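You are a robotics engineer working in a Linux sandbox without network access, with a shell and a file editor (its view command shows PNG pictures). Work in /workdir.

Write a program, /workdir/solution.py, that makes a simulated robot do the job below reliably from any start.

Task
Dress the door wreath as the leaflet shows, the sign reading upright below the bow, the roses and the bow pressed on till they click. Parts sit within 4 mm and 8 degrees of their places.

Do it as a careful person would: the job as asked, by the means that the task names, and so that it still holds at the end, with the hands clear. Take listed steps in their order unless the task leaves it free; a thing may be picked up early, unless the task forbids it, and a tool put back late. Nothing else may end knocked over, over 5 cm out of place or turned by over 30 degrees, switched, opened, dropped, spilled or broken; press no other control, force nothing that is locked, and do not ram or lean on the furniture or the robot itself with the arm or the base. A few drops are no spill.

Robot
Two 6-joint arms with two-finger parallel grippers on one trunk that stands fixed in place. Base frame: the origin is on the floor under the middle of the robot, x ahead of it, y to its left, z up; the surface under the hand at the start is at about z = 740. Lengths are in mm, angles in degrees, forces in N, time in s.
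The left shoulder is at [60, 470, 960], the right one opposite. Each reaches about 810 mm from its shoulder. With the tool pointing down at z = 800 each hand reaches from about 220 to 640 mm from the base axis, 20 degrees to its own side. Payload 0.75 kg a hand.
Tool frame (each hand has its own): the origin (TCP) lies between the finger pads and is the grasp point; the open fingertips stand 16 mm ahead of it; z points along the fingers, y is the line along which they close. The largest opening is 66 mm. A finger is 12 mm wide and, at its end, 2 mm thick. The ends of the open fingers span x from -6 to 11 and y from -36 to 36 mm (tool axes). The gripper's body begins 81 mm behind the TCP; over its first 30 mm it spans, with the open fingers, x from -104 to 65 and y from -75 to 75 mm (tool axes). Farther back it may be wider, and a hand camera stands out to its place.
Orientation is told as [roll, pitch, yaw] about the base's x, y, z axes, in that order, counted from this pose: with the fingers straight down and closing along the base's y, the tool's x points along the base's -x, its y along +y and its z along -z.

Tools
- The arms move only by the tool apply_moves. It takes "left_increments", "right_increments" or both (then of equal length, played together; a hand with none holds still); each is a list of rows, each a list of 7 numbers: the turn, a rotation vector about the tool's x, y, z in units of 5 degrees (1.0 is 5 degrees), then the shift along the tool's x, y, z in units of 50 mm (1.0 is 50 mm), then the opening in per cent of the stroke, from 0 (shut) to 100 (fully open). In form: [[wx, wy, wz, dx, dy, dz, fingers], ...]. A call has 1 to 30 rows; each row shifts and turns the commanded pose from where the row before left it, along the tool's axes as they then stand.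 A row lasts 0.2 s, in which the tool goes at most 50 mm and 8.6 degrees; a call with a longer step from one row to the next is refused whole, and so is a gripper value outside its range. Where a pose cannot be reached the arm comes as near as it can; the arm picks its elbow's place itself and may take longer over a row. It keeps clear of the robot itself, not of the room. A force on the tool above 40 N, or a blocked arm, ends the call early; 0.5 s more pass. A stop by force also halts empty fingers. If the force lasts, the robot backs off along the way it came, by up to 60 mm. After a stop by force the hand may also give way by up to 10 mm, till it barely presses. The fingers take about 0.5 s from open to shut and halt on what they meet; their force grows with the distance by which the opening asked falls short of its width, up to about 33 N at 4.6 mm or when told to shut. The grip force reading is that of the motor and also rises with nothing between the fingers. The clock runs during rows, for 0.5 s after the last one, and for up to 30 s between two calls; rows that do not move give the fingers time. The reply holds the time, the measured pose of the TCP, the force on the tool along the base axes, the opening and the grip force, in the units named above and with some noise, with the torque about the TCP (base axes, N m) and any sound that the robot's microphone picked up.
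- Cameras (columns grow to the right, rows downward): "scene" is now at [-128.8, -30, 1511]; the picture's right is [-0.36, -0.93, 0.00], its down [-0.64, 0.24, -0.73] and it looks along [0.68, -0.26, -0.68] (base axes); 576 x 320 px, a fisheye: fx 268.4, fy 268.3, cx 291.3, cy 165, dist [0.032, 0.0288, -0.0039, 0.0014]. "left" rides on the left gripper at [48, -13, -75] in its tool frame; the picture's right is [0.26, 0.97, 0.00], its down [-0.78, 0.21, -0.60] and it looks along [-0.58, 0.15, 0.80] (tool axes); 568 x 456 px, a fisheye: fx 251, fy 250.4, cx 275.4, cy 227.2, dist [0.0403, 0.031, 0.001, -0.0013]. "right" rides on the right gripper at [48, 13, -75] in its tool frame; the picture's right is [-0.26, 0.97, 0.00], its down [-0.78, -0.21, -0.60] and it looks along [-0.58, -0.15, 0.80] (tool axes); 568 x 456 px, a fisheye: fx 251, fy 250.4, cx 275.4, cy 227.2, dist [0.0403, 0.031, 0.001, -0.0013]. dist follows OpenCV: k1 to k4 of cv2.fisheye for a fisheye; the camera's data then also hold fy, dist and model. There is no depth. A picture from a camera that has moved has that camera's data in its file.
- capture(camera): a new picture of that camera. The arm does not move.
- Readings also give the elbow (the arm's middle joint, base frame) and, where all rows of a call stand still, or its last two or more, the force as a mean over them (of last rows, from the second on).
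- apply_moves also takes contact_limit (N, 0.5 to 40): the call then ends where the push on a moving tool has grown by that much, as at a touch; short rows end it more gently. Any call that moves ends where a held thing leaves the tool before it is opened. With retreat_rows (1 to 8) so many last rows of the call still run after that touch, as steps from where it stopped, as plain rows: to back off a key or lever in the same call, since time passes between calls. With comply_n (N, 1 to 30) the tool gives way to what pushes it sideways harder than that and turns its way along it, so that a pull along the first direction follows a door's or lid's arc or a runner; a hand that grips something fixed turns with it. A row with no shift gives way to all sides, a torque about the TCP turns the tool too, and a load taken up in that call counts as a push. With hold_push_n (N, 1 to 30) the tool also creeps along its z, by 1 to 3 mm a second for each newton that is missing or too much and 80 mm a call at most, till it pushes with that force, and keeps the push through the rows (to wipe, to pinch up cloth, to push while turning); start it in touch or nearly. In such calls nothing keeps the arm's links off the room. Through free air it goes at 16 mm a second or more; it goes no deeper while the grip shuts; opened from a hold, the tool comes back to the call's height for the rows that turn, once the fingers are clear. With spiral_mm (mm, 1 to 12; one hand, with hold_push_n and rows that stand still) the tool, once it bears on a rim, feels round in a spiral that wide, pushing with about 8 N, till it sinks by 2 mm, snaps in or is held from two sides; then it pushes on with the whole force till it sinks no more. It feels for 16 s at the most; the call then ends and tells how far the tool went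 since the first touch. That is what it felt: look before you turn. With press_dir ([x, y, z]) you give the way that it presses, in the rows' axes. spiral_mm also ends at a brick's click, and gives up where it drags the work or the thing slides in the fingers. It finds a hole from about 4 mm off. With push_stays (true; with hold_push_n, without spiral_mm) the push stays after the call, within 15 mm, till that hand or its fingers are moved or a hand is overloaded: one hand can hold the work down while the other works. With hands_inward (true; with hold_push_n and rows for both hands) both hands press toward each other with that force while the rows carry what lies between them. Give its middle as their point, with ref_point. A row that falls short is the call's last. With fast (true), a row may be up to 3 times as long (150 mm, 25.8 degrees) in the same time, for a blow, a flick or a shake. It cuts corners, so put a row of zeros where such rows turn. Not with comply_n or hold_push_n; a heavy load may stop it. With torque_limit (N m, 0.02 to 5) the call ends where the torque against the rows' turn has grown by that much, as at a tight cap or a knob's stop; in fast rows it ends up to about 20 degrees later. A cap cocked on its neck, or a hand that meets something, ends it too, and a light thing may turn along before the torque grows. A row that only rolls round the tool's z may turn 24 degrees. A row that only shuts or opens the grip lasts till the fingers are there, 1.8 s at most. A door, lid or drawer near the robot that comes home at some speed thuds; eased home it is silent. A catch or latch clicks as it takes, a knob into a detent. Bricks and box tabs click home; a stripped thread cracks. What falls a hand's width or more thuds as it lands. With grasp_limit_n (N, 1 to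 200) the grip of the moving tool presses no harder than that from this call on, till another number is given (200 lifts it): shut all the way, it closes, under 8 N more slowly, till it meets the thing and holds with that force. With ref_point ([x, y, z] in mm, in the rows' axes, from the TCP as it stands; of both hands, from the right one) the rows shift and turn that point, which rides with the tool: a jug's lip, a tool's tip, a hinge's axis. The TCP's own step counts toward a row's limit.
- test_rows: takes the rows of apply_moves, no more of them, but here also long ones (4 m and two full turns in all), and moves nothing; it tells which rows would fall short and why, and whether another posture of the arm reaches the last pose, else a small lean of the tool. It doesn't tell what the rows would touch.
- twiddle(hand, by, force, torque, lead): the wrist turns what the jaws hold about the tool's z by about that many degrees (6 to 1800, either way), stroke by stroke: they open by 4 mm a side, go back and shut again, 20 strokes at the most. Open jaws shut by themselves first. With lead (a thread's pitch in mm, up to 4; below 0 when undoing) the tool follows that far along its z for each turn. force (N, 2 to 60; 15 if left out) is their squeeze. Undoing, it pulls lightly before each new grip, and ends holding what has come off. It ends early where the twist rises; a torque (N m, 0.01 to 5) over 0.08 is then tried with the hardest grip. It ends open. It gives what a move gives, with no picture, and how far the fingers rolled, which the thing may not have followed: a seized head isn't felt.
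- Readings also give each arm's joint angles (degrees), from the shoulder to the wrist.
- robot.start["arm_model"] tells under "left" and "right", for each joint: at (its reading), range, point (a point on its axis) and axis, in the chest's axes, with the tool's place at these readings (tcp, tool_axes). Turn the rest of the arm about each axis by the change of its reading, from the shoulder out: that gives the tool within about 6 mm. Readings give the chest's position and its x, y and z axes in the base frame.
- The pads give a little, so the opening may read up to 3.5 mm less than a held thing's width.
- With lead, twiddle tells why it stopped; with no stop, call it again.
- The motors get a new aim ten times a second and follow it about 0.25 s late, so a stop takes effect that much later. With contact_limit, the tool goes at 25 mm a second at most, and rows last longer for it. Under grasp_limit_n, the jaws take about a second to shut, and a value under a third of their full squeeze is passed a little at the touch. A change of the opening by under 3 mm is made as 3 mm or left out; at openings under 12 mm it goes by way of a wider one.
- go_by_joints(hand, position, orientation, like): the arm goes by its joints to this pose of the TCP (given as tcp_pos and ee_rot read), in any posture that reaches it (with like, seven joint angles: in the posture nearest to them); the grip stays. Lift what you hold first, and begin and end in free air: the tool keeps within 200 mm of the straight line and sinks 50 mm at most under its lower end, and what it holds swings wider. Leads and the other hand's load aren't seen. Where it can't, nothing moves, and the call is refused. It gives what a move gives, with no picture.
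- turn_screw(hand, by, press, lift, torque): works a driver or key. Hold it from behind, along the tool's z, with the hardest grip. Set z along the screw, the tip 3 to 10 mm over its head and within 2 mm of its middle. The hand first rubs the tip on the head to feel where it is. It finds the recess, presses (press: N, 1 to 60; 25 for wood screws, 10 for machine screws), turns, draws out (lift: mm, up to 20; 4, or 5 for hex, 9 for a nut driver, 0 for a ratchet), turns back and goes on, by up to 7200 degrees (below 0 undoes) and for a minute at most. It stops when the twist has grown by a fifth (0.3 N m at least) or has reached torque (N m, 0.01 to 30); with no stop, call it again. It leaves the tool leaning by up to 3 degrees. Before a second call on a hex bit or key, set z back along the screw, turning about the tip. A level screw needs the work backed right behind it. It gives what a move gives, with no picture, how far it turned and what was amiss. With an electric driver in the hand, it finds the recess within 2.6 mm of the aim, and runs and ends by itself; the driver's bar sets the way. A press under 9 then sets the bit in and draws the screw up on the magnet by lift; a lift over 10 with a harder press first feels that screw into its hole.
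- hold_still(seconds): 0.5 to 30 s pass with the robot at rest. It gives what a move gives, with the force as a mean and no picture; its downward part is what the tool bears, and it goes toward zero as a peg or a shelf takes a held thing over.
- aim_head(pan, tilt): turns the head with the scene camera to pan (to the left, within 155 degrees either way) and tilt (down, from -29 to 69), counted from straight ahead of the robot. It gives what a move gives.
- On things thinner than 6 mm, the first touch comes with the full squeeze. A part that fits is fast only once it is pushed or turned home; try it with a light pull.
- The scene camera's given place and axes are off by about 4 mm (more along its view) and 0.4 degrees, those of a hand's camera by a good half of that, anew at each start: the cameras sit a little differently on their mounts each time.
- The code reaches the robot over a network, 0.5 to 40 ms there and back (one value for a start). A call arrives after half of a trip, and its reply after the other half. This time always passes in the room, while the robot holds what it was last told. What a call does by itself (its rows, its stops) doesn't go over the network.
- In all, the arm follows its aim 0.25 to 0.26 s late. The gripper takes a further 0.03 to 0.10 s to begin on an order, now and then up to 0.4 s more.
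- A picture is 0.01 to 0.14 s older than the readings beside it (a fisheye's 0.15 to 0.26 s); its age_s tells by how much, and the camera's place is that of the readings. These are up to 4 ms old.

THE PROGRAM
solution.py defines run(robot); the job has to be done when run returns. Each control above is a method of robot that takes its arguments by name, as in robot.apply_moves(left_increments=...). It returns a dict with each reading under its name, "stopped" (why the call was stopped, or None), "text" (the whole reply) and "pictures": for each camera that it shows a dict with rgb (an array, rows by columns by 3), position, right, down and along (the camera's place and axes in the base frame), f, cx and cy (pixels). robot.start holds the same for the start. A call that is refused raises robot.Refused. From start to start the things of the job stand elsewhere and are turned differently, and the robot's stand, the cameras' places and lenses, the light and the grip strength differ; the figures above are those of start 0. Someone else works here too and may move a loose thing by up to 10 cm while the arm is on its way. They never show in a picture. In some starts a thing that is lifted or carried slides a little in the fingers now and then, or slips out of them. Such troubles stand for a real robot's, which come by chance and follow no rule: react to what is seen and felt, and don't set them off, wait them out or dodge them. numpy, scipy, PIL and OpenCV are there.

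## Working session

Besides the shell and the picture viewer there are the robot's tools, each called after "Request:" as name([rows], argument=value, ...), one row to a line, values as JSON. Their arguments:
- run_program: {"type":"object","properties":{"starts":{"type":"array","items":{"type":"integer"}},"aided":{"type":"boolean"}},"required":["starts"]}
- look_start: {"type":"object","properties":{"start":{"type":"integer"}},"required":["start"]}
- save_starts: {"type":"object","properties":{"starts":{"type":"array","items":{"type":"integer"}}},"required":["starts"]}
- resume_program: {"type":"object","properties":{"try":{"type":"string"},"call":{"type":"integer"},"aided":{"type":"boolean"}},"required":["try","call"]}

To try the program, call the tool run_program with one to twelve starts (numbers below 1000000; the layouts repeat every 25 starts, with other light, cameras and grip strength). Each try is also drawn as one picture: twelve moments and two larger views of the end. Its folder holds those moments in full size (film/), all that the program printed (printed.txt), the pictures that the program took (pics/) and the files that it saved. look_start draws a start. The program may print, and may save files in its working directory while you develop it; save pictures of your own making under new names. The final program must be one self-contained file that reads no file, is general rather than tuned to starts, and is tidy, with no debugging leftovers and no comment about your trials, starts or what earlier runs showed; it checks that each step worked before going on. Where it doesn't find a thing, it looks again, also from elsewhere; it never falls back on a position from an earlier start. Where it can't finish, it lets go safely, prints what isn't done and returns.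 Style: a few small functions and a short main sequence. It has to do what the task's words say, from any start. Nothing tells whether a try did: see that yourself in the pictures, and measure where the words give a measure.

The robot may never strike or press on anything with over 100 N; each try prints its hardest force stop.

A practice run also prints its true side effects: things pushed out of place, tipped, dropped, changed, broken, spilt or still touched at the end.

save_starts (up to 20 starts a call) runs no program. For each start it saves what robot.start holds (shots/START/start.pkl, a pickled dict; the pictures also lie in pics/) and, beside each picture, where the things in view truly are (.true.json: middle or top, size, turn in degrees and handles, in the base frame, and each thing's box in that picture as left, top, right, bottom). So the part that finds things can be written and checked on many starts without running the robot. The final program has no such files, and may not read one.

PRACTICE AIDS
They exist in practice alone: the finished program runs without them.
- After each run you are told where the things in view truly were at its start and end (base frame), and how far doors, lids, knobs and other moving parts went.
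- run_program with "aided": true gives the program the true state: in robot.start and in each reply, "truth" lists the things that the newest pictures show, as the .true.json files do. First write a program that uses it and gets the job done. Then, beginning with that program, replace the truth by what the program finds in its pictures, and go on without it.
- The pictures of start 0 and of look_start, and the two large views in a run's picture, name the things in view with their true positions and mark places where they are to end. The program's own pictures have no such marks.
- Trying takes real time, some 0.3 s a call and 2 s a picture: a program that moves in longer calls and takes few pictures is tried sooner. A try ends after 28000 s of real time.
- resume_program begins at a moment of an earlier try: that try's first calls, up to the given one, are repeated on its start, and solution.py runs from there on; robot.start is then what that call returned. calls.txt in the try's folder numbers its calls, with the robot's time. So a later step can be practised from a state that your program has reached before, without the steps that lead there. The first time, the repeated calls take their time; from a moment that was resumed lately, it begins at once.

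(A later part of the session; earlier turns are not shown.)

```bash
cd /workdir; cat dev/src/a_base.py dev/src/b_view.py
```

```text
"""Dress the door wreath: find each part with the hand cameras and set it on its peg, in the leaflet's order."""
from contextlib import suppress
from copy import copy
from dataclasses import dataclass
from itertools import chain

import cv2
import numpy as np
from scipy.optimize import least_squares
from scipy.spatial.transform import Rotation

TABLE, BOARD, DISC, PEG_TOP, SAFE = 740.0, 749.0, 775.0, 796.0, 895.0
UP = np.array([0.0, 0.0, 1.0])


class Trouble(Exception):
    """A step that did not work out."""


# ---------------------------------------------------------------- geometry
# Poses are 4x4 matrices in mm; most of these helpers also take stacks of them.

def turn(axis, degrees):
    """Pose that turns about the x, y or z axis."""
    c, s = np.cos(np.radians(degrees)), np.sin(np.radians(degrees))
    i, j = {"x": (1, 2), "y": (2, 0), "z": (0, 1)}[axis]
    pose = np.zeros(np.shape(c) + (4, 4)) + np.eye(4)
    pose[..., i, i], pose[..., i, j], pose[..., j, i], pose[..., j, j] = c, -s, s, c
    return pose


def shift(vector, rotvec=None):
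    """Pose from a position and an optional rotation vector in degrees."""
    pose = np.zeros(np.shape(vector)[:-1] + (4, 4)) + np.eye(4)
    pose[..., :3, 3] = vector
    if rotvec is not None:
        pose[:3, :3] = cv2.Rodrigues(np.radians(np.asarray(rotvec, float)))[0]
    return pose


def apply(pose, points):
    offset = pose[..., None, :3, 3] if pose.ndim > 2 and np.ndim(points) > 1 else pose[..., :3, 3]
    return np.asarray(points, float) @ np.swapaxes(pose[..., :3, :3], -1, -2) + offset


def inverse(pose):
    return np.linalg.inv(pose)


def rotvec(pose):
    return Rotation.from_matrix(pose[:3, :3]).as_rotvec(degrees=True)


def norm(vector):
    return np.sqrt(np.einsum("...i,...i", vector, vector))


def ramp(value, low, high):
    return np.clip((value - low) / (high - low), 0, 1)


def arccos(value):
    return np.degrees(np.arccos(np.clip(value, -1, 1)))


def wrap(degrees, period=360):
    return (degrees + period / 2) % period - period / 2


def bearing(vector):
    return np.degrees(np.arctan2(vector[..., 1], vector[..., 0]))


def heading(degrees):
    return turn("z", degrees)[..., :3, 0]


def leaning(position, azimuth, tilt):
    """Tool pose with the fingers leaning from straight down toward an azimuth."""
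    return shift(position) @ turn("z", azimuth) @ turn("y", 180 - tilt)


def lathe(profile, sides=24):
    """Points of a solid of revolution given as (radius, height) pairs."""
    return np.concatenate([radius * heading(np.arange(sides) * 360 / sides) + height * UP for radius, height in profile])


def box(xs, ys, zs):
    return np.array([(x, y, z) for x in xs for y in ys for z in zs], float)


# -------------------------------------------------------------------- arms

UPPER_ARM, KINK = np.hypot(60, 300), np.degrees(np.arctan2(60, 300))
LOW = np.array([-170, -100, 24, -170, 12, -172])
HIGH = np.array([170, 68, 170, 170, 122, 172])
SLACK = np.array([0.09, 0.82, 0.3, 0.05, 0.05, 0.05])  # degrees by which friction holds a joint back
DROOP = np.array([0.0, -0.7, 0.1, 0.0, -0.2, 0.0])  # degrees by which a joint is led against gravity
STIFFNESS = np.array([1, 4.5, 3.8, np.inf, 1.5, np.inf])  # N m per degree


class Arm:
    """One arm: kinematics with calibrated errors, and moves that make up for joint friction."""

    def __init__(self, robot, name):
        self.robot, self.name = robot, name
        self.side = 1 if name == "right" else -1
        self.shoulder = np.array([60.0, -470.0 * self.side, 960.0])
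        self.errors, self.base = np.zeros(15), np.eye(4)
        self.way, self.opening, self.clicked = np.zeros(6), 100.0, False
        self.load, self.glances = None, []  # the kind of part in the fingers, and the latest views of it
        self.grasped, self.held = None, None  # its pose in the tool's frame: when it was taken, and as it is seen now
        self.read(robot.start)
        self.sent = self.forward(self.joints)
        self.mount = inverse(self.sent) @ camera_pose(robot.start["pictures"][name])

    def forward(self, q):
        pose = shift(self.shoulder) @ turn("z", self.side * q[0]) @ turn("y", q[1]) @ shift([60, 0, 300])
        pose = pose @ turn("y", q[2]) @ shift([0, 0, 300]) @ turn("z", self.side * q[3])
        return pose @ turn("y", q[4]) @ turn("z", self.side * q[5]) @ shift([0, 0, 200])

    def backward(self, pose):
        """Joint angles of a pose; the elbow comes out straight where it is too far away."""
        wrist = pose[..., :3, 3] - 200 * pose[..., :3, 2] - self.shoulder
        span, azimuth = np.minimum(norm(wrist), UPPER_ARM + 300), bearing(wrist)
        elbow = arccos((span ** 2 - UPPER_ARM ** 2 - 300 ** 2) / (600 * UPPER_ARM)) + KINK
        lift = arccos((span ** 2 + UPPER_ARM ** 2 - 300 ** 2) / (2 * span * UPPER_ARM))
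        lean = arccos(wrist[..., 2] / norm(wrist)) - lift - KINK
        hand = turn("y", -lean - elbow) @ turn("z", -azimuth) @ pose
        roll, pitch, spin = bearing(hand[..., 2]), arccos(hand[..., 2, 2]), bearing(hand[..., 2, :2] * [-1, 1])
        return np.stack([self.side * azimuth, lean, elbow, self.side * roll, pitch, self.side * spin], -1)

    def offsets(self, q, errors):
        """True minus read joint angles: encoder offsets and sag under gravity."""
        upper, fore, hand = (np.sin(np.radians(q[..., links].sum(-1) + kink))
                             for links, kink in (([1], KINK), ([1, 2], 0), ([1, 2, 4], 0)))
        sag = np.stack([upper + 0.6 * fore - 1.3, fore - 1, hand], -1) * errors[12:]
        return errors[:6] + sag @ np.eye(6)[[1, 2, 4]]

    def tool(self, q=None, errors=None):
        """True tool pose at read joint angles."""
        q, errors = self.joints if q is None else q, self.errors if errors is None else errors
        return self.base @ self.forward(q + self.offsets(q, errors))

    def eye(self, q, errors):
        """True pose of the hand camera at read joint angles."""
        return self.tool(q, errors) @ shift(errors[6:9]) @ self.mount @ shift([0, 0, 0], errors[9:12])

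    def solve(self, pose):
        """Joint readings at which the tool truly has this pose."""
        q = self.backward(inverse(self.base) @ pose)
        return q - self.offsets(q, self.errors)

    def margin(self, pose):
        """Degrees that are left to the nearest joint limit; below zero the pose is out of reach."""
        q = self.solve(pose)
        return np.minimum(q - LOW, HIGH - q).min(-1)

    def read(self, reply):
        roll, pitch, yaw = reply[self.name + "_ee_rot"]
        pose = shift(reply[self.name + "_tcp_pos"]) @ turn("z", yaw) @ turn("y", pitch) @ turn("x", roll) @ turn("y", 180)
        self.joints, self.width = self.backward(pose), reply[self.name + "_gripper_width"]
        self.clicked |= "snap" in reply["text"]

    def send(self, commands, pace=40.0, rest=0, **options):
        """Play commanded joint angles at no more than pace mm a row, then some rows at rest."""
        rows = []
        for command in commands:
            last = self.backward(self.sent)
            poses = [self.forward(q) for q in np.linspace(last, command, 5)]
            steps = [inverse(a) @ b for a, b in zip(poses, poses[1:])]
            length = 4 * max(max(norm(step[:3, 3]) / (pace if rows else 45), norm(rotvec(step)) / 7.5) for step in steps)
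            for q in np.linspace(last, command, int(length) + 2)[1:]:
                step, self.sent = inverse(self.sent) @ self.forward(q), self.forward(q)
                rows.append([*(rotvec(step) / 5).tolist(), *(step[:3, 3] / 50).tolist(), self.opening])
        rows += [[0, 0, 0, 0, 0, 0, self.opening]] * rest
        for first in range(0, len(rows), 30):
            reply = self.robot.apply_moves(**{self.name + "_increments": rows[first:first + 30]}, **options)
            self.read(reply)
            if reply["stopped"] or "out of reach" in reply["text"]:
                self.sent, self.way = self.forward(self.joints + DROOP), np.zeros(6)
                raise Trouble(f"the {self.name} arm stopped short: {reply['stopped'] or 'out of reach'}")

    def follow(self, path, pace=40.0, free=True):
        """Go through joint angles, leading each joint by its friction."""
        path, commands = [self.joints, *path], []
        for here, there in zip(path, path[1:]):
            self.way = np.where(abs(there - here) > 0.04, np.sign(there - here), self.way)
            commands += [q + DROOP + SLACK * self.way for q in ([there] if commands else [here, there])]
        self.send(commands, pace)
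        if free:
            self.sent = self.forward(commands[-1] + 0.8 * (self.joints - path[-1]))

    def line(self, pose, pace=15.0, free=True):
        """Go to a pose on a straight line; free tells that nothing is touched on the way."""
        start = self.tool()
        step = inverse(start) @ pose
        count = int(max(norm(step[:3, 3]) / 15, norm(rotvec(step)) / 5)) + 1
        shares = np.arange(1, count + 1) / count
        self.follow([self.solve(start @ shift(step[:3, 3] * f, rotvec(step) * f)) for f in shares], pace, free)

    def settle(self, pose, point, within=0.8):
        """Correct until a point of the tool is where the pose puts it; height counts less."""
        for count in range(8):
            miss = apply(self.tool(), point) - apply(pose, point)
            TRACE("settle", count, miss, only=norm(miss) > 5)
            if norm(miss * [1, 1, 0.4]) < within:
                break
            if miss[2] > max(4.5, 13 - 3 * count):
                self.halt("something is in the way")
            self.follow([self.solve(pose)], 5)

    def halt(self, reason):
        """Stop leading the joints and give up the step."""
        self.way = np.zeros(6)
        self.send([self.joints + DROOP])
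        raise Trouble(f"the {self.name} arm stopped short: {reason}")

    def press(self, pose, force):
        """Lead the joints beyond a pose by what it takes to push straight down with a force."""
        q = self.solve(pose)
        levers = np.array([self.forward(q + step)[2, 3] - self.forward(q)[2, 3] for step in np.eye(6) * np.degrees(1e-3)])
        self.send([q + DROOP + SLACK * self.way - force * levers / STIFFNESS], rest=1)

    def raised(self, pose, height=SAFE):
        """The pose at a height that clears the table, drawn in where the arm is too short for it."""
        pose = shift(UP * max(0, height - pose[2, 3])) @ pose
        inward = heading(bearing(self.shoulder - pose[:3, 3]))
        while self.solve(pose)[2] < LOW[2] + 1:
            pose = shift(inward * 3) @ pose
        return pose

    def travel(self, pose):
        """Go to a pose by way of the free air above the table."""
        if self.tool()[2, 3] < SAFE - 10:
            self.line(self.raised(self.tool()), 25)
        path = np.linspace(self.joints, self.solve(self.raised(pose)), 9)[1:]
        self.follow([self.solve(self.raised(self.tool(q), SAFE - 10)) for q in path])
        if pose[2, 3] < SAFE:
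            self.line(pose, 25)

    def home(self):
        azimuth = -12 * self.side
        pose = leaning(self.shoulder + 380 * heading(azimuth) + 20 * UP, azimuth, 0)
        if norm(self.tool()[:3, 3] - pose[:3, 3]) > 20:
            self.travel(pose)

    def fingers(self, width, **options):
        self.opening = float(np.clip(width / 0.66, 0, 100))
        self.send([], rest=1, **options)
        self.send([], rest=2, **options)

    def look(self):
        """A picture from the hand's camera; it also tells how a load now lies in the fingers."""
        self.send([], rest=1)
        picture = self.robot.capture(camera=self.name)["pictures"][self.name]
        view = View(picture, self)
        if self.load:
            glance = View(picture, self, tips=4)
            glance.pose = inverse(glance.tool) @ glance.pose
            self.glances = self.glances[-2:] + [glance]
            self.held = in_hand(self.glances, self.load, self.grasped)
            view.hide(view.tool @ self.held, self.load.solids, 4)
        return view


# ---------------------------------------------------------------- pictures

CELL = 3  # mm that a cell of an overhead image spans
FINGER = [[(x, y, z) for x, z, thick in corners for y in (0, thick)] for corners in (
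    [(11, 16, 2.5), (-1, 16, 2.5), (24, -44, 20), (-11, -63, 24), (24, -63, 24)],
    [(24, -44, 20), (34, -54, 23), (34, -64, 23), (30, -81, 26), (-14, -81, 26), (-11, -63, 24)])]


def finger_solids(width, steps=7):
    """The fingers at an opening, as convex point sets in the tool frame."""
    blend = np.linspace(0, 1, steps)[:, None, None, None]
    solids = [(np.array(part) + [0, width / 2, 0]) * [1, side, 1] for part in FINGER for side in (-1, 1)]
    return [np.unique((solid[:, None] * blend + solid[None] * (1 - blend)).reshape(-1, 3), axis=0) for solid in solids]


def camera_pose(picture):
    pose = shift(picture["position"])
    pose[:3, :3] = Rotation.from_matrix(np.transpose([picture["right"], picture["down"], picture["along"]])).as_matrix()
    return pose


def blur(image, sigma):
    return cv2.GaussianBlur(image.astype(np.float32), (0, 0), sigma)


def sample(image, pixels):
    return cv2.remap(image, np.array(pixels, np.float32, ndmin=3), None, cv2.INTER_LINEAR)


class View:
    """A picture with its lens, the place that it was taken from, and the pixels that nothing hides."""

    def __init__(self, picture, arm=None, tips=16):
        self.focus, self.centre = np.array([picture["f"], picture["fy"]]), np.array([picture["cx"], picture["cy"]])
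        self.dist, self.pose = picture["dist"], camera_pose(picture)
        self.colour, self.layers = blur(picture["rgb"] / 255, 0.6), {}
        rows, columns = np.indices(self.colour.shape[:2])
        self.clear = (np.hypot(columns - self.centre[0], rows - self.centre[1]) < 1.12 * self.focus[0]).astype(np.float32)
        self.clear[:3], self.clear[-3:], self.clear[:, :3], self.clear[:, -3:] = 0, 0, 0, 0
        if arm:
            self.joints = arm.backward(self.pose @ inverse(arm.mount))
            self.tool, self.pose = arm.tool(self.joints), arm.eye(self.joints, arm.errors)
            self.hide(self.tool, [solid[solid[:, 2] <= tips + 0.1] for solid in finger_solids(arm.width)], 6)

    def layer(self, feature):
        """The image that a feature function makes of the picture."""
        if feature not in self.layers:
            self.layers[feature] = feature(self.colour).astype(np.float32)
        return self.layers[feature]

    def hide(self, pose, solids, margin):
        """Leave the pixels of convex solids out of what is measured."""
        for solid in solids:
            hull = cv2.convexHull(np.clip(self.project(apply(pose, solid)), -2000, 2000).astype(np.int32))
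            cv2.fillConvexPoly(self.clear, hull, 0)
            cv2.polylines(self.clear, [hull], True, 0, 2 * margin)

    def lens(self, local):
        """Pixels of points in the camera's frame."""
        radius = np.maximum(norm(local[..., :2]), 1e-9)
        angle = np.arctan2(radius, local[..., 2])
        bent = angle * np.polyval([*self.dist[::-1], 1], angle ** 2)
        return self.centre + self.focus * local[..., :2] * (bent / radius)[..., None]

    def project(self, points):
        return self.lens(apply(inverse(self.pose), points))


def redness(colour):
    red, green, blue = cv2.split(colour)
    return ramp((red - np.maximum(green, blue)) / (red + 0.03), 0.4, 0.6)


def greenness(colour):
    red, green, blue = cv2.split(colour)
    return ramp((green - np.maximum(red, blue)) / (green + 0.06), 0.04, 0.14)


def goldness(colour):
    """Golden, or glaring as satin does."""
    red, green, blue = cv2.split(colour)
    return np.maximum(ramp((green - blue) / (green + 0.03), 0.3, 0.55) * (red > green), ramp(green, 0.75, 0.88))


def warmth(colour):
    red, green, blue = cv2.split(colour)
    return ramp((red - blue) / (red + 0.03), 0.1, 0.25) * (green > blue)


def greyness(colour):
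    return 1 - ramp((colour.max(2) - colour.min(2)) / (colour.max(2) + 0.03), 0.1, 0.45)


def whiteness(colour):
    return colour.min(2) ** 2


def trimming(colour):
    """White or red, as the pegs, the sign and the roses are on the green ring."""
    return np.maximum(whiteness(colour), redness(colour))


def ink(colour):
    """Crimson, as the sign's lettering is."""
    red, green, blue = cv2.split(colour)
    return ramp((red - 2 * green + blue) / (red + 0.03), 0.05, 0.25)


def novelty(colour):
    """How much each pixel stands out from the smooth board or table around it."""
    root = np.sqrt(colour)
    return ramp(norm(root - cv2.medianBlur((root * 255).astype(np.uint8), 17) / 255), 0.02, 0.07)


def petals(colour):
    """Grey and finely figured, as the white roses are."""
    figured = cv2.morphologyEx(novelty(colour).astype(np.float32), cv2.MORPH_CLOSE, np.ones((7, 7)))
    return figured * (0.4 + 0.6 * greyness(colour)) * (1 - redness(colour))


def ribbon(colour):
    """Golden and finely figured, as the bow is."""
    return (0.7 * goldness(colour) + 0.3 * warmth(colour)) * (0.3 + 0.7 * novelty(colour))


def grid(centre, half, step=CELL):
    """Places on the level of the centre."""
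    x, y = np.meshgrid(*(np.arange(-h, h + step / 2, step) for h in np.broadcast_to(half, 2)), indexing="ij")
    return np.dstack([x, y, 0 * x]) + centre


def overhead(views, places, *features):
    """Each feature's mean at the places over the views that show them; near views count more."""
    total, weights = np.zeros((len(features),) + places.shape[:2]), 0.05
    for view in views:
        pixels = view.project(places)
        weight = sample(view.clear, pixels) * np.minimum((350 / norm(places - view.pose[:3, 3])) ** 3, 1)
        total, weights = total + [weight * sample(view.layer(feature), pixels) for feature in features], weights + weight
    return total / weights


def mean_over(image, kernel):
    return cv2.filter2D(image, -1, kernel / kernel.sum(), borderType=cv2.BORDER_CONSTANT)


def around(image, outer, inner=0):
    """Mean of an overhead image over a disc or a ring around each cell."""
    radius = norm(grid([0, 0, 0], outer // CELL * CELL))
    return mean_over(image, (radius <= outer) & (radius >= inner))


def oblong(image, half, yaw):
    """Mean of an overhead image over a turned rectangle around each cell."""
    places = apply(turn("z", -yaw), grid([0, 0, 0], norm(half) // CELL * CELL))
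    return mean_over(image, (abs(places[..., :2]) <= half).all(2))


def peak(places, score):
    return places.reshape(-1, 3)[score.argmax()], score.max()
```

```bash
cd /workdir; cat dev/src/c_fit.py dev/src/d_kinds.py dev/src/e_ring.py dev/src/f_find.py
```

```text
# ----------------------------------------------------------- outline fitting

ROUGH = 0.03


def outline(project, solids, spacing=3.0):
    """Points on the outline of a union of convex solids, their outward normals in the picture, and their solids."""
    hulls = []
    for solid, pixels in zip(solids, np.split(project(np.concatenate(solids)), np.cumsum([len(s) for s in solids]))):
        order = cv2.convexHull(pixels.astype(np.float32), returnPoints=False)[:, 0]
        order = np.append(order, order[0])
        sides = np.diff(pixels[order], axis=0)
        lengths = norm(sides) + 1e-9
        along, outward = np.append(0, np.cumsum(lengths)), sides[:, ::-1] * [1, -1] / lengths[:, None]
        stops = np.arange(0, along[-1], spacing)
        side = np.searchsorted(along, stops, "right") - 1
        share = ((stops - along[side]) / lengths[side])[:, None]
        hulls.append((solid[order[side]] * (1 - share) + solid[order[side + 1]] * share, outward[side],
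                      pixels[order[side]] + sides[side] * share, outward, (pixels[order[:-1]] * outward).sum(1)))
    points, normals, pixels = (np.concatenate([hull[k] for hull in hulls]) for k in range(3))
    free = np.all([((pixels + 1.5 * normals) @ outward.T - levels).max(1) > 0.5 for *_, outward, levels in hulls], 0)
    return points[free], normals[free], np.repeat(range(len(hulls)), [len(hull[0]) for hull in hulls])[free]


def edges(view, feature, pixels, normals, reach):
    """How far along each normal the thing seems to end, and how sure that is.

    Its edge is a change of colour with calm beyond it, or one at which the thing's feature falls."""
    steps = np.arange(-reach - 3, reach + 8)
    lines = pixels[:, None] + normals[:, None] * steps[:, None]
    colour, inside = sample(view.layer(np.sqrt), lines), sample(view.layer(feature), lines)
    change, at = norm(colour[:, 2:] - colour[:, :-2]), np.arange(2 * reach + 1) + 2
    before, peak, after = (change[:, at + k] for k in (-1, 0, 1))
    beyond = np.mean([change[:, at + k] for k in (3, 4, 5, 6)], 0)
    fall = ramp(inside[:, at - 1] - inside[:, at + 3], -0.15, 0.35)
    sure = (peak >= before) * (peak > after) * (peak / (peak + 0.04 + 3 * beyond) + peak / (peak + 0.04) * fall) / 2 * ramp(fall, -0.1, 0.2)
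    best = np.arange(len(pixels)), np.argmax(sure * np.exp(-0.5 * (steps[at + 1] / reach) ** 2), 1)
    between = 0.5 * (before - after)[best] / np.minimum((before - 2 * peak + after)[best], -1e-6)
    return best[1] - reach + np.clip(between, -0.5, 0.5), sure[best]


def fit(views, solids, feature, place, sigma, reaches, start=None):
    """Parameters that lay the solids' outline on the edges in the views, and how well it then lies.

    place(parameters, view) is the pose of the solids in the camera's frame; sigma is each parameter's spread.
    The outline of a thick solid is only roughly known, so it counts less, the more so from close by."""
    sigma, rough = np.array(sigma, float), ROUGH * np.array([np.ptp(solid, axis=0).min() for solid in solids])
    x = 0 * sigma if start is None else start
    for reach in reaches:
        rows = [np.zeros((0, len(x) + len(views) + 3))]
        for view, bias in zip(views, 0.3 * np.eye(len(views))):
            pose = place(x, view)
            points, normals, owners = outline(lambda p: view.lens(apply(pose, p)), solids)
            pixels, *moved = view.lens(apply(np.array([pose] + [place(x + step, view) for step in np.diag(sigma) / 100]), points))
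            slopes = 100 * ((moved - pixels) * normals).sum(2).T
            doubt = 3 * rough[owners] ** 2 * (view.focus[0] / norm(apply(pose, points))) ** 3
            found = np.c_[slopes, np.tile(bias, (len(pixels), 1)), np.transpose(edges(view, feature, pixels, normals, reach)), doubt]
            rows.append(found[sample(view.clear, pixels)[0] > 0.9])
        rows = np.concatenate(rows)
        slope, (miss, sure, doubt) = rows[:, :-3], rows[:, -3:].T
        pull, left = np.r_[-x / sigma, np.zeros(len(views))], miss
        for scale in (1, 0.5, 0.3, 0.3):
            trust = sure ** 2 / (0.5 + doubt / 2) / (1 + left ** 2 / ((scale * reach) ** 2 + doubt / 8))
            step = np.linalg.solve(slope.T @ (slope * trust[:, None]) + np.eye(len(pull)), slope.T @ (trust * miss) + pull)
            left = miss - slope @ step
        x = x + step[:len(x)] * sigma
    return x, np.sum(sure * np.exp(-left ** 2 / (6 + doubt / 8))) / (len(left) + 15)


def refine(views, solids, feature, pose, sigma, reaches=(8, 5, 3, 3), frame=None):
    """The pose, shifted along and turned about the axes of a frame, that fits the views best, and how well."""
    frame = shift(pose[:3, 3]) if frame is None else frame
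    eyes, local = {view: inverse(view.pose) @ frame for view in views}, inverse(frame) @ pose
    x, score = fit(views, solids, feature, lambda x, view: eyes[view] @ shift(x[:3], x[3:]) @ local, sigma, reaches)
    return frame @ shift(x[:3], x[3:]) @ local, score


def best(tries):
    """The try with the highest score, which is its last item."""
    return max(tries, key=lambda found: found[-1])


# ------------------------------------------------------------------- parts
# A part's frame lies at the foot of its hole, with x toward the top of the wreath.

PEGS = 100 * heading(45 * np.arange(8))
PEG_NAMES = ("top", "top left", "left", "bottom left", "bottom", "bottom right", "right", "top right")


def peg_solids(covered=0.0):
    """What shows of a peg under parts of that thickness."""
    shank = [lathe([(3.2, covered), (3.2, 10)], 12)] if covered < 10 else []
    return shank + [lathe([(2.1, 10), (2.1, 17), (1.1, 20)], 12)] + ([] if covered else [lathe([(9.2, 0), (9.2, -1.2)])])


def rose_solids(wide, high):
    bloom = lathe([(9.3, 10), (18.3, 13.9), (23.5, 21.8), (26.2, 32), (25.4, 39), (14.9, 42.2)])
    return [bloom * [wide, wide, high], lathe([(6.5, 0), (6.5, 10)], 12)]


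def rosette_solids():
    half = np.array([(7, 3, 2.4), (14, 9, 4.5), (22, 12.4, 6.3), (30, 12.3, 6.8), (38, 8.3, 5.6), (44.7, 0, 3.4)])
    return [apply(turn("z", 72 * k - 90), np.r_[half, half * [1, -1, 1]]) for k in range(5)] + [lathe([(8, 0), (8, 10)], 16)]


def bow_solids():
    angle = np.arange(12) * np.pi / 6
    out, up = np.sin(angle / 2), np.sin(angle)
    half = [np.concatenate([apply(turn("z", swing), np.c_[length * out, side * (5 + 3.5 * out), 18.3 + height * up])
                            for side in (-1, 1)]) for swing, length, height in ((73, 40.4, 7), (102.2, 34.6, 8.1))]
    half.append(np.array([(-5, 0, 18.6), (-4, 7, 18.6), (-37, 25, 9.7), (-44, 10, 10.3)]))
    return half + [solid * [1, -1, 1] for solid in half] + [lathe([(4, 17), (6.5, 22), (4, 28)], 8), lathe([(6.5, 0), (6.5, 14)], 12)]


def loop_solids():
    return [lathe([(7.8, 0), (7.8, 10.4)], 16), box((6, 26), (-3.6, 3.6), (0, 3)), lathe([(23.6, 0.2), (23.6, 2.2)], 32) + [47, 0, 0]]


def wire_score(figured):
    return 2 * (around(figured, 25, 19) - around(figured, 14) - around(figured, 38, 30))


def plate_score(figured, grey, crimson):
    plate = figured + grey
    shape = np.max([oblong(plate, (21, 114), yaw) - oblong(plate, (39, 132), yaw) for yaw in range(0, 180, 6)], 0)
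    return 2 * shape * ramp(around(crimson, 21), 0, 0.12)


def rests(*tilts):
    """Ways to lie: for each tilt, given as (degrees, toward, step of yaw, period of yaw), a stack of all its yaws."""
    return [turn("z", np.arange(0, period, step) + toward) @ turn("y", tilt) @ turn("z", -toward) for tilt, toward, step, period in tilts]


@dataclass(eq=False)
class Kind:
    """What the parts of one sort have in common."""
    name: str
    solids: list  # its shape, as convex point sets
    feature: callable  # what tells it from its background
    bulk: list  # (x, y, radius, top) of upright cylinders that hold it
    grip: float  # height at which the finger tips hold it
    width: float  # its width there
    seats: tuple = ()  # the pegs that each part goes on
    middle: tuple = (0, 0, 0)  # the point at which it is spotted
    radius: float = 0  # about how far it reaches from there
    clues: tuple = ()  # features whose overhead images go into score
    score: callable = None
    rests: tuple = ()  # orientations in which it may lie
    period: int = 360  # degrees after which it looks the same
    spins: tuple = tuple(range(0, 360, 6))  # directions in which the hand may lean over it
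    play: int = 0  # degrees by which closing fingers may straighten it
    clicks: bool = False

    @property
    def pinch(self):
        """Height at which the pads bear; a rose lies deeper between them than the flat parts do."""
        return self.grip + 13 * (self.width > 40)


ROSETTE = Kind("leaf rosette", rosette_solids(), greenness, [(0, 0, 42, 6), (0, 0, 8, 10)], grip=5.5, width=15,
               seats=((5,), (7,), (3,), (1,)), middle=(0, 0, 5), radius=42, clues=(greenness,),
               score=lambda green: around(green, 36), rests=rests((0, 0, 12, 72)), period=72)
SIGN = Kind("sign", [box((-20, 20), (-112, 112), (0.8, 4.5))], greyness, [(0, y, 23, 5) for y in range(-96, 97, 32)],
            grip=-3, width=39, seats=((2, 6),), middle=(0, 0, 4), radius=110, clues=(novelty, greyness, ink),
            score=plate_score, rests=rests((0, 0, 6, 180)), spins=(90, 270))
LOOP = Kind("hanging loop", loop_solids(), novelty, [(0, 0, 8, 10), (47, 0, 25, 3)], grip=4.5, width=15,
            seats=((0,),), middle=(47, 0, 2), radius=30, clues=(novelty,), score=wire_score, rests=rests((0, 0, 15, 360)),
            spins=tuple(6 * round(22.5 * flat / 6) for flat in range(16)))
RED = Kind("red rose", rose_solids(1, 1), redness, [(0, 0, 27, 43)], grip=19, width=51,
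           seats=((1,), (3,), (7,), (5,)), middle=(0, 0, 25), radius=27, clues=(redness,), score=lambda red: around(red, 21),
           rests=rests((0, 0, 1, 1), (56, 0, 30, 360)), period=6, clicks=True)
WHITE = Kind("white rose", rose_solids(0.87, 0.965), petals, [(0, 0, 24, 41)], grip=18, width=44,
             seats=((2,), (4,), (6,)), middle=(0, 0, 24), radius=24, clues=(petals,),
             score=lambda grey: around(grey, 19) - 0.5 * around(grey, 42, 32), rests=RED.rests, period=6, clicks=True)
BOW = Kind("bow", bow_solids(), goldness, [(-4, 0, 43, 27)], grip=19.5, width=14,
           seats=((0,),), middle=(-6, 0, 16), radius=42, clues=(ribbon,), score=lambda gold: 1.5 * around(gold, 27),
           rests=rests((0, 0, 20, 360), (46, 0, 20, 360), (30, 105, 20, 360), (30, -105, 20, 360)),
           spins=(90, 270), play=30, clicks=True)
PEG = Kind("peg", peg_solids(), whiteness, [], grip=12.5, width=4.5)
LEAFLET_ORDER = (ROSETTE, SIGN, LOOP, RED, WHITE, BOW)


def seat_on_ring(kind, pegs):
    return shift(PEGS[list(pegs)].mean(0) + 11.5 * kind.clicks * UP)


def middle_of(kind, pose):
    return apply(pose, kind.middle)


def cylinders(parts):
    """(x, y, radius, top) of upright cylinders that hold these (kind, pose)."""
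    rows = [[*apply(pose, (x, y, top / 2))[:2], radius, apply(pose, lathe([(0, top), (radius, top / 2)]) + [x, y, 0])[:, 2].max()]
            for kind, pose in parts for x, y, radius, top in kind.bulk]
    return np.reshape(rows, (-1, 4))


def gaps(places, obstacles):
    """Level distance from each place to the nearest cylinder."""
    return (norm(places[..., None, :2] - obstacles[:, :2]) - obstacles[:, 2]).min(-1, initial=np.inf)


# -------------------------------------------------------------------- ring

ERROR_SIGMA = [1.5, 1, 1, 3, 2, 3, 2, 2, 2, 0.3, 0.3, 0.3, 0.3, 0.3, 0.3]


def ring_centre(views, near, half):
    """Middle of the best ring of leaves on the table, and how much of it shows."""
    places = grid([*near[:2], 770], half)
    green, = overhead(views, places, greenness)
    score = around(green, 122, 78) - 0.5 * around(green, 55)
    return peak(places + (DISC - 770) * UP, score)


def spot_pegs(view, near):
    """Bearings and pixels of the white peg discs, found without trusting the camera's pose."""
    centre = ring_centre([view], near, 190)[0] + UP
    places = grid(centre, 150, 1.5)
    white, clear = (sample(image, view.project(places)) for image in (view.colour.min(2), view.clear))
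    spots = (blur(white, 3) - blur(white, 9)) * (blur(clear, 4) > 0.97) * (abs(norm(places - centre) - 100) < 18)
    peaks = places[(spots == cv2.dilate(spots, np.ones((21, 21)))) & (spots > 0.45 * spots.max())]
    angles = bearing(peaks - centre)
    regular = abs(wrap(angles - peg_phase(angles), 45)) < 9
    return angles[regular], view.project(peaks[regular])


def peg_phase(angles):
    return np.degrees(np.angle(np.exp(8j * np.radians(angles)).sum())) / 8


def calibrate(arm, views, near):
    """The arm's errors and the bare ring's pose that agree best with the views, and each view's agreement."""
    spots = [spot_pegs(view, near) for view in views]
    yaw = peg_phase(np.concatenate([angles for angles, _ in spots]))
    sigma, solids = np.r_[6, 6, 10, ERROR_SIGMA], [solid + peg for peg in PEGS for solid in peg_solids()]

    def ring(x):
        return shift(near + [x[0], x[1], 0]) @ turn("z", yaw + x[2])

    def place(x, view):
        return inverse(arm.eye(view.joints, x[3:])) @ ring(x)

    def cost(x):
        misses = [view.lens(apply(place(x, view), PEGS[np.rint((angles - yaw) / 45).astype(int) % 8] + UP)) - pixels
                  for view, (angles, pixels) in zip(views, spots)]
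        return np.r_[np.concatenate(misses).ravel() / 2, x / sigma]

    x = least_squares(cost, least_squares(cost, 0 * sigma, loss="soft_l1").x, loss="cauchy").x
    x, _ = fit(views, solids, whiteness, place, sigma, (4, 3, 2, 2), x)
    return x[3:], ring(x), [fit([view], solids, whiteness, lambda _, v: place(x, v), [1], [2])[1] for view in views]


def viewpoint(arm, target, azimuth, tilt, distance, sight=(-0.33, 0.1, 0.94), lowest=855):
    """A reachable tool pose from which the hand camera sees a target along a line of sight, or None."""
    pose = leaning([0, 0, 0], azimuth, tilt)
    ray = pose[:3, :3] @ (np.array(sight) * [1, -arm.side, 1])
    poses = shift(target - np.outer(distance + np.arange(0, 250, 10), ray) - pose[:3, :3] @ arm.mount[:3, 3]) @ pose
    return next(iter(poses[(poses[:, 2, 3] >= lowest) & (arm.margin(poses) > 0)]), None)


def ring_views(arm, centre):
    """Pictures of the ring from postures that differ enough to tell the joints' errors apart."""
    views, toward = [], bearing(centre - arm.shoulder)
    for swing, tilt, spin, aside, distance in [(0, 10, 0, 0, 300), (-45, 20, -10, -40, 220), (-35, 35, 25, 30, 180),
                                               (0, 35, -30, 0, 170), (35, 35, -20, -30, 180), (45, 20, 10, 40, 220),
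                                               (25, 5, 20, 0, 200), (-25, 5, -20, 0, 200), (0, 25, 0, 0, 150)]:
        for short in range(0, 200, 30):
            target = centre + aside * heading(toward + 90) - short * heading(toward)
            pose = viewpoint(arm, target, toward + swing, tilt, distance)
            if pose is not None and arm.margin(pose @ turn("z", spin)) > 0:
                arm.travel(pose @ turn("z", spin))
                views.append(arm.look())
                break
    return views


def views_of(arm, targets, distance, **sight):
    """A picture of each (target, swing, tilt); the hand swings less, or stays short of it, where it must."""
    views = []
    for target, swing, tilt in targets:
        toward = bearing(target - arm.shoulder)
        poses = (viewpoint(arm, target - short * heading(toward), toward + swing * share, tilt + 12 * (1 - share), distance, **sight)
                 for short in range(0, 200, 25) for share in (1, 0.6))
        pose = next((pose for pose in poses if pose is not None), None)
        if pose is not None:
            arm.travel(pose)
            views.append(arm.look())
    return views


def survey_views(arm, middle):
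    """Pictures of the arm's half of the table, taken past the finger tips."""
    stops = [(-140, 420, 5), (110, 400, 15), (110, 220, 15), (-140, 230, 5), (-120, 30, 10), (80, 30, 20)]
    return views_of(arm, [(middle + [x, -arm.side * y, 0], 0, tilt) for x, y, tilt in stops], 290, sight=(-0.12, 0, 1))


def close_views(arm, target, distance=150):
    return views_of(arm, [(target, swing, tilt) for swing, tilt in ((-40, 20), (40, 20), (0, 5))], distance)


# ----------------------------------------------------------- finding the parts

BOARD_HALF = np.array([180, 400])
SURE, FAINT = 0.42, 0.25  # scores of a fit or a sighting


def tilt_of(pose):
    return arccos(pose[..., 2, 2])


def yaw_of(pose):
    return bearing(pose[..., :2, 0] + pose[..., 1::-1, 1] * [1, -1])


def levelled(pose, point=(0, 0, 0)):
    """The pose set upright about one of its points."""
    return shift(apply(pose, point)) @ turn("z", yaw_of(pose)) @ shift(-np.array(point))


def find_board(views, near):
    places = grid([*near[:2], BOARD], (330, 560))
    wood, = overhead(views, places, warmth)
    yaw, middle, _ = best((yaw, *peak(places, oblong(wood, BOARD_HALF, yaw) - 0.6 * oblong(wood, BOARD_HALF + 30, yaw)))
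                          for yaw in range(-15, 16, 3))
    top = box(*np.outer(BOARD_HALF, (-1, 1)), (0,))
    return refine(views, [top], warmth, shift(middle) @ turn("z", yaw), [6, 6, 0.01, 0.01, 0.01, 2], (10, 6, 4))[0]


def fitted(kind, views, pose, reaches=(6, 4, 3, 3), spread=6):
    """The pose of a part, refined from a guess, and how well it fits."""
    lean = 1 if kind.clicks and tilt_of(pose) < 10 else 5
    return refine(views, kind.solids, kind.feature, pose, [spread] * 3 + [lean, lean, 1.6 * spread], reaches,
                  shift(middle_of(kind, pose)))


def squeezed(kind, held, grasp):
    """A part's pose in the tool's frame once the pads have closed on it: midway between them and square to them."""
    pinch, along = apply(held, kind.pinch * UP), held[:3, :3] @ np.cross(UP, grasp[:3, 1])
    square = along * [1, 0, 1]
    return shift(pinch * [1, 0, 1], np.degrees(np.cross(along, square / norm(square)))) @ shift(-pinch) @ held


def in_hand(glances, kind, grasped):
    """The pose of a held part in the tool's frame. All glances come from one side, so it stays close to the grasp."""
    sigma = np.array([1.1, 0.7, 1.1, *((0.7, 2, 0.7) if kind is SIGN else (3, 0.8, 3))]) / np.sqrt(len(glances))
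    pose, score = refine(glances, kind.solids, kind.feature, grasped, sigma, frame=shift(apply(grasped, kind.pinch * UP)))
    TRACE("in_hand", kind.name, round(score, 2), (pose - grasped)[:3, 3], rotvec(pose @ inverse(grasped)), draw=(glances[-1:], kind, pose))
    return pose


def right_way_up(views, sign):
    """The sign's pose with the bulk of its lettering, the small letters, in its lower half."""
    writing, = overhead(views, apply(sign, grid([0, 0, 4.5], (14, 70), 1)), ink)
    return sign if writing[:10].mean() > writing[-10:].mean() else sign @ turn("z", 180)


def recognise(kind, views, near):
    """The pose of the part of this kind near a place, and how well it fits the close views."""
    levels = [grid(near + rise * UP, 2 * kind.radius + 30) for rise in (-9, -3, 3, 9)]
    middle, clue = best(peak(places, kind.score(*overhead(views, places, *kind.clues)) - ramp(norm(places - near), 20, 120))
                        for places in levels)
    tries = []
    for attitudes in kind.rests:
        rough = [fitted(kind, views, pose, (12, 8, 4)) for pose in shift(middle) @ attitudes @ shift(-np.array(kind.middle))]
        tries += [fitted(kind, views, shift(nudge) @ pose, (8, 5, 3, 3)) for pose, _ in sorted(rough, key=lambda found: -found[1])[:3]
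                  for nudge in 7 * np.r_[np.eye(3), -np.eye(3), [[0, 0, 0]]]]
    pose, score = best((pose, score - 0.03 * (tilt_of(pose) > 25)) for pose, score in tries)
    if kind.clicks and tilt_of(pose) < (15 if kind is BOW else 30):
        pose, score = fitted(kind, views, levelled(pose, kind.middle))
    return right_way_up(views, pose) if kind is SIGN else pose, min(score, clue)


def spot(views, region, weight, missing, known):
    """(kind, rough pose, score) of what looks like the missing parts; the places of other parts count less."""
    sightings, known = [], list(known)
    for kind in filter(missing.get, (RED, ROSETTE, SIGN, BOW, WHITE, LOOP)):
        places = region + (kind.middle[2] - 2 + 10 * (kind is SIGN)) * UP
        score = weight(kind, places) * kind.score(*overhead(views, places, *kind.clues))
        for other, pose in known:
            taken = gaps(places, cylinders([(other, pose)])) < 15
            score = np.where(taken, 0 if other is kind else np.minimum(score, FAINT + 0.05 * score), score)
        for count in range(missing[kind] + 2):
            place, value = peak(places, score)
            score = score * (norm(places - place) > 1.5 * kind.radius)
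            sightings.append((kind, shift(place - kind.middle), value if count < missing[kind] else min(value, SURE)))
        known += [(kind, pose) for other, pose, value in sightings if other is kind and value > SURE]
    return [sighting for sighting in sightings if sighting[2] > FAINT]
```

```bash
cd /workdir; cat dev/src/g_plan.py dev/src/h_bench.py
```

```text
# ---------------------------------------------------------------- planning

SPINS, TILTS, HOVER = np.arange(0, 360, 6), np.arange(-90, 91, 5), 32
EASY, HARD = 3, 16  # strains up to which a move is easy, and from which it is not tried


def grasps(kind):
    """Tool poses in a part's frame, by the direction and the amount of the hand's lean."""
    deep = kind.pinch - kind.grip
    points = np.c_[5 + 0.12 * np.clip(TILTS, -45, 45) * (not deep), 0 * TILTS, 16 - deep + 0 * TILTS]
    return leaning(kind.pinch * UP, SPINS[:, None], TILTS) @ shift(-points)


def opening(kind):
    return min(kind.width + 20, 66)


def hand_points(width):
    """Points that outline the fingers, the camera and the gripper's body."""
    rim = [(x, y, z) for x in (-104, -60, -20, 20, 65) for y in range(-75, 76, 25) for z in (-81, -111)
           if abs(y) == 75 or x in (-104, 65) or z == -81]
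    return np.concatenate(finger_solids(width, 4)[:2] + [box((24, 34), (-width / 2 - 23, width / 2 + 23), (-54,)), rim])


def floor(board, points):
    return np.where((abs(apply(inverse(board), points)[..., :2]) < BOARD_HALF).all(-1), BOARD, TABLE)


def strain(bench, arm, kind, poses, obstacles):
    """How awkward each tool pose is; infinite where it is out of reach or the hand would hit something."""
    margin = np.minimum(arm.margin(poses), arm.margin(shift(HOVER * UP) @ poses) + 3)
    cost, near = np.full(margin.shape, np.inf), (margin > 0.5) & (poses[..., 2, 2] < -0.5)
    points, q = apply(poses[near], hand_points(opening(kind))), arm.solve(poses[near])
    gap = np.full(len(points), 30.0)
    for x, y, radius, top in obstacles:
        gap = np.minimum(gap, np.maximum(np.hypot(points[..., 0] - x, points[..., 1] - y) - radius, points[..., 2] - top).min(1))
    low = (points[..., 2] - floor(bench.board, points)).min(1)
    x, y, z = np.moveaxis(apply(inverse(bench.board), points), -1, 0)
    beyond = np.maximum(np.minimum(x - 190 - z / 3, 330 - abs(y)), np.minimum(y - 430, 70 - z)).max(1, initial=0)
    cost[near] = (4 * np.exp(-margin[near] / 8) + 8 * np.exp(-margin[near] / 1.5) + np.exp(-(q[:, 4] - 12) / 12)
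                  + (q[:, 3] / 110) ** 2 + (q[:, 5] / 160) ** 2 + np.minimum(beyond / 15, 3)
                  + np.where((gap > -1) & (low > -1), 6 * np.exp(-gap / 4) + 2 * np.exp(-low / 3), np.inf))
    return cost


def table(bench, arm, kind, pose):
    """Strain of every grasp of a part at a pose."""
    cost, allowed = np.full((len(SPINS), len(TILTS)), np.inf), np.isin(SPINS, kind.spins)
    cost[allowed] = strain(bench, arm, kind, pose @ grasps(kind)[allowed], bench.obstacles(kind, pose))
    return cost + ((TILTS - 30) / 70) ** 2


def onward(bench, arm, kind, goal):
    """Strain of every grasp at a goal, with the part in whichever of its like turns is easiest."""
    cost = table(bench, arm, kind, goal)
    return np.min([np.roll(cost, angle // 6, 0) for angle in range(0, 360, kind.period)], 0)


def plays(bench, kind, pose):
    """(pose, cost) of the ways in which the fingers may come at a part: askew where it gives, higher where it lies flat."""
    pose = shift(UP * max(0, floor(bench.board, pose[:3, 3]) + 1 - apply(pose, kind.grip * UP)[2])) @ pose
    angles = range(-kind.play, kind.play + 1, 10)
    return [(pose @ shift(kind.grip * UP, [0, a, b]) @ shift(-kind.grip * UP), (a * a + b * b) / 150) for a in angles for b in angles]


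def best_grasp(bench, kind, pose, goals):
    """(arm, tool pose in the part's frame, grasp, strain) of the easiest way to take a part to one of the (goal, cost)."""
    options = [(None, None, None, np.inf)]
    for arm in bench.arms:
        takings = [(aim, table(bench, arm, kind, aim) + extra) for aim, extra in plays(bench, kind, pose)]
        if min(cost.min() for _, cost in takings) < HARD:
            bringing = np.min([onward(bench, arm, kind, goal) + extra for goal, extra in goals], 0)
            for aim, cost in takings:
                grasp = grasps(kind).reshape(-1, 4, 4)[(cost + bringing).argmin()]
                options.append((arm, inverse(pose) @ aim @ grasp, grasp, (cost + bringing).min()))
    return min(options, key=lambda option: option[-1])


def best_goal(bench, arm, goals):
    """(index, turn about its axis, strain) of the goal that is easiest for the part as it lies in the fingers."""
    turns = turn("z", np.arange(0, 360, arm.load.period))
    costs = np.array([strain(bench, arm, arm.load, goal @ turns @ inverse(arm.held), bench.obstacles(arm.load, goal)) + extra
                      for goal, extra in goals])
    index, like = np.unravel_index(costs.argmin(), costs.shape)
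    return index, turns[like], costs.min()


def resting_places(bench, kind, attitude, near, keep_off=()):
    """Poses on free patches of the board, near a place, for a part in an attitude and turned in various ways."""
    places = apply(bench.board, grid([0, 0, 0], BOARD_HALF - kind.radius // 2 - 20, 10)).reshape(-1, 3)
    places = places[apply(inverse(bench.board), places)[:, 0] > -125]
    room = gaps(places, np.r_[bench.obstacles(), np.reshape([*keep_off, *bench.blocked], (-1, 4))]) - kind.radius - 25 * (kind is LOOP)
    cost, poses = np.where(room > 8, norm(places - near) - 3 * np.minimum(room, 30), np.inf), []
    lowest = apply(attitude, np.concatenate(kind.solids))[:, 2].min()
    centred = shift(-middle_of(kind, attitude) * [1, 1, 0] - lowest * UP) @ attitude
    for _ in range(5):
        if np.isfinite(cost.min()):
            place = places[cost.argmin()]
            poses += list(shift(place) @ turn("z", np.arange(0, 360 if tilt_of(attitude) > 10 else kind.period, 30)) @ centred)
            cost[norm(places - place) < 70] = np.inf
    return poses


def stopovers(bench, kind, attitude, seat):
    """(resting place, cost of going on from there to a seat)."""
    near = np.array([330, seat[1, 3] / 3, BOARD])
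    bringing = [onward(bench, arm, kind, seat) for arm in bench.arms]
    return [(pose, 2 + min(8, *((table(bench, arm, kind, pose) + cost).min() / 2 for arm, cost in zip(bench.arms, bringing))))
            for pose in resting_places(bench, kind, attitude, near)]


# --------------------------------------------------------------- the work bench

BOARD_PINS = [(x, y) for x in (-130, -45, 40) for y in (-190, -275, -360)] + [(133, -297)]
BATTENS = [(x, y) for x in range(-140, -89, 10) for y in (205, 325)]


class Bench:
    """What is known of the board, the ring, the parts on it and the loose parts."""

    def __init__(self, robot):
        self.robot, self.arms = robot, [Arm(robot, "right"), Arm(robot, "left")]
        self.board, self.ring, self.placed, self.sightings, self.blocked = None, None, [], [], []

    def nearest_arm(self, place):
        return min(self.arms, key=lambda arm: norm(arm.shoulder - place))

    def use(self, arm):
        """Send the other arm out of this one's way."""
        for other in self.arms:
            if other is not arm:
                other.home()
        return arm

    def seat(self, kind, pegs):
        return self.ring @ seat_on_ring(kind, pegs)

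    def missing(self, kind):
        return len(kind.seats) - sum(other is kind for other, _ in self.placed)

    def on_ring(self):
        return [(kind, self.seat(kind, pegs)) for kind, pegs in self.placed]

    def candidates(self, kind):
        """(rough pose, score) of what looks like a loose part of a kind, the surest first."""
        return sorted(((pose, score) for other, pose, score in self.sightings if other is kind), key=lambda found: -found[1])

    def loose(self):
        return [(kind, pose) for kind in LEAFLET_ORDER for pose, score in self.candidates(kind)[:self.missing(kind)] if score > SURE]

    def forget(self, kind, pose):
        self.sightings = [seen for seen in self.sightings if not same_part(kind, pose, *seen[:2])]

    def obstacles(self, kind=None, pose=None):
        """Cylinders around all that stands on the table, or around what is near a part."""
        others = [part for part in self.loose() if not same_part(kind, pose, *part)] + self.on_ring()
        fixed = [(self.ring, 100 * heading(np.arange(0, 360, 15)), 22, DISC - 4), (self.ring, PEGS, 3, PEG_TOP),
                 (self.board, np.array(BOARD_PINS + BATTENS) @ np.eye(2, 3), 3, BOARD + 8)]
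        rows = np.concatenate([cylinders(others)] + [[[x, y, radius, top] for x, y, _ in apply(frame, points)]
                                                     for frame, points, radius, top in fixed])
        return rows if pose is None else rows[norm(rows[:, :2] - pose[:2, 3]) < 200]

    def plausibility(self, kind, places):
        """Less than one on the ring and beyond the board's left, near and far edges, where other things are."""
        x, y, _ = np.moveaxis(apply(inverse(self.board), places), -1, 0)
        on_ring = abs(norm((places - self.ring[:3, 3])[..., :2]) - 100) < 45
        return np.where(on_ring & (kind is ROSETTE), 0.3, np.where(on_ring | (x > 190) & (y > -230) | (y > 420) | (x < -190), 0.5, 1))

    def note(self, arm, views):
        """Take in what an arm's survey shows."""
        self.follow_ring(views)
        region = grid(self.board[:3, 3] + [30, -270 * arm.side, 0], (300, 380))
        found = spot(views, region, self.plausibility, {kind: self.missing(kind) for kind in LEAFLET_ORDER}, self.on_ring())
        self.sightings = found + [(kind, pose, score) for kind, pose, score in self.sightings
                                  if arm.side * (pose[1, 3] - self.board[1, 3]) > 40
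                                  and not any(same_part(kind, pose, *seen[:2]) for seen in found)]
        TRACE("note", arm.name, [(k.name[:3], *middle_of(k, p)[:2].round().astype(int).tolist(), round(float(s), 2)) for k, p, s in found if s > SURE])

    def survey(self, arm, attempt=0):
        middle = self.board[:3, 3] + 10 * UP + 40 * min(attempt, 1) * heading(140 * attempt)
        self.note(arm, survey_views(self.use(arm), middle))

    def bare_pegs(self):
        covers = {peg: max(top for *_, top in kind.bulk) for kind, pegs in self.placed for peg in pegs}
        return [solid + PEGS[peg] for peg in range(8) if covers.get(peg, 0) < 20 for solid in peg_solids(covers.get(peg, 0))]

    def follow_ring(self, views, strict=True):
        """Fit the ring's pose to the views; search for it where it is not at its last place."""
        marks = self.bare_pegs() + [apply(seat_on_ring(kind, pegs), solid) for kind, pegs in self.placed
                                    if kind in (SIGN, RED, WHITE) for solid in kind.solids]

        def tried(place, yaw):
            guess = shift([*place[:2], DISC]) @ turn("z", yaw)
            return refine(views, marks, trimming, guess, [5, 5, 1, 0.3, 0.3, 3], (12, 8, 5, 3, 3))

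        pose, score = tried(self.ring[:3, 3], yaw_of(self.ring))
        if score < SURE:
            place = ring_centre(views, self.ring[:3, 3], 150)[0]
            turns = range(-36, 37, 6) if self.missing(SIGN) == 0 else range(-20, 21, 5)
            pose, score = best([(pose, score + 0.05)] + [tried(place, yaw_of(self.ring) + angle) for angle in turns])
        TRACE("ring", round(score, 2), pose[:3, 3], round(yaw_of(pose), 1), (pose - self.ring)[:3, 3], ring=pose, draw=(views[-1:], marks, pose))
        if score > FAINT:
            self.ring = pose
        elif strict:
            raise Trouble("the ring is not in sight")

    def inspect(self, kind, guess, arm=None):
        """The pose of a part as close views show it near a guess, or None."""
        near = middle_of(kind, guess)
        arm = self.use(arm or self.nearest_arm(near))
        views = close_views(arm, near, 200 if kind is SIGN else 150)
        pose, score = recognise(kind, views, near)
        TRACE("inspect", kind.name, round(score, 2), pose[:3, 3], round(tilt_of(pose)), round(yaw_of(pose)), draw=(views, kind, pose), part=(kind, pose))
        self.forget(kind, guess)
        if score > FAINT:
            self.forget(kind, pose)
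            self.sightings.append((kind, pose, 1))
            return pose


def same_part(kind, pose, other, other_pose):
    return kind is other and norm((middle_of(kind, pose) - middle_of(kind, other_pose))[:2]) < kind.radius + 10


def scene_ring(robot):
    """The ring's middle as the head's camera shows it."""
    for pan, tilt in ((0, 48), (25, 40), (-25, 40)):
        robot.aim_head(pan=pan, tilt=tilt)
        robot.hold_still(seconds=0.5)
        centre, score = ring_centre([View(robot.capture(camera="scene")["pictures"]["scene"])], (490, 0), (250, 350))
        TRACE("scene", centre, score)
        if score > 0.08:
            return centre
    raise Trouble("the ring is not in sight")


def get_bearings(bench):
    """Calibrate both arms on the ring, bring them into one frame, and survey the table."""
    for arm in bench.arms:
        arm.home()
    rings, centre = {}, scene_ring(bench.robot)
    for attempt in range(8):
        arm = next((arm for arm in bench.arms if arm not in rings), None)
        if arm:
            views = ring_views(arm, centre)
            arm.home()
            errors, ring, scores = calibrate(arm, views, centre)
            before, centre = centre, scene_ring(bench.robot)
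            TRACE("calibrate", arm.name, errors, np.round(scores, 2), ring[:3, 3])
            if norm(centre - before) > 8:
                rings = {}
            elif min(scores) > 0.3 - 0.07 * attempt:
                arm.errors, rings[arm] = errors, ring
    if len(rings) < 2:
        raise Trouble("the arms could not be calibrated on the ring")
    right, left = bench.arms
    bench.ring = rings[right]
    left.base = bench.ring @ turn("z", 45 * np.rint((yaw_of(rings[left]) - yaw_of(bench.ring)) / 45)) @ inverse(rings[left])
    views = {arm: survey_views(bench.use(arm), centre - 15 * UP) for arm in bench.arms}
    bench.board = find_board(views[right] + views[left], centre)
    TRACE("board", bench.board[:3, 3], yaw_of(bench.board))
    for arm in bench.arms:
        bench.note(arm, views[arm])
```

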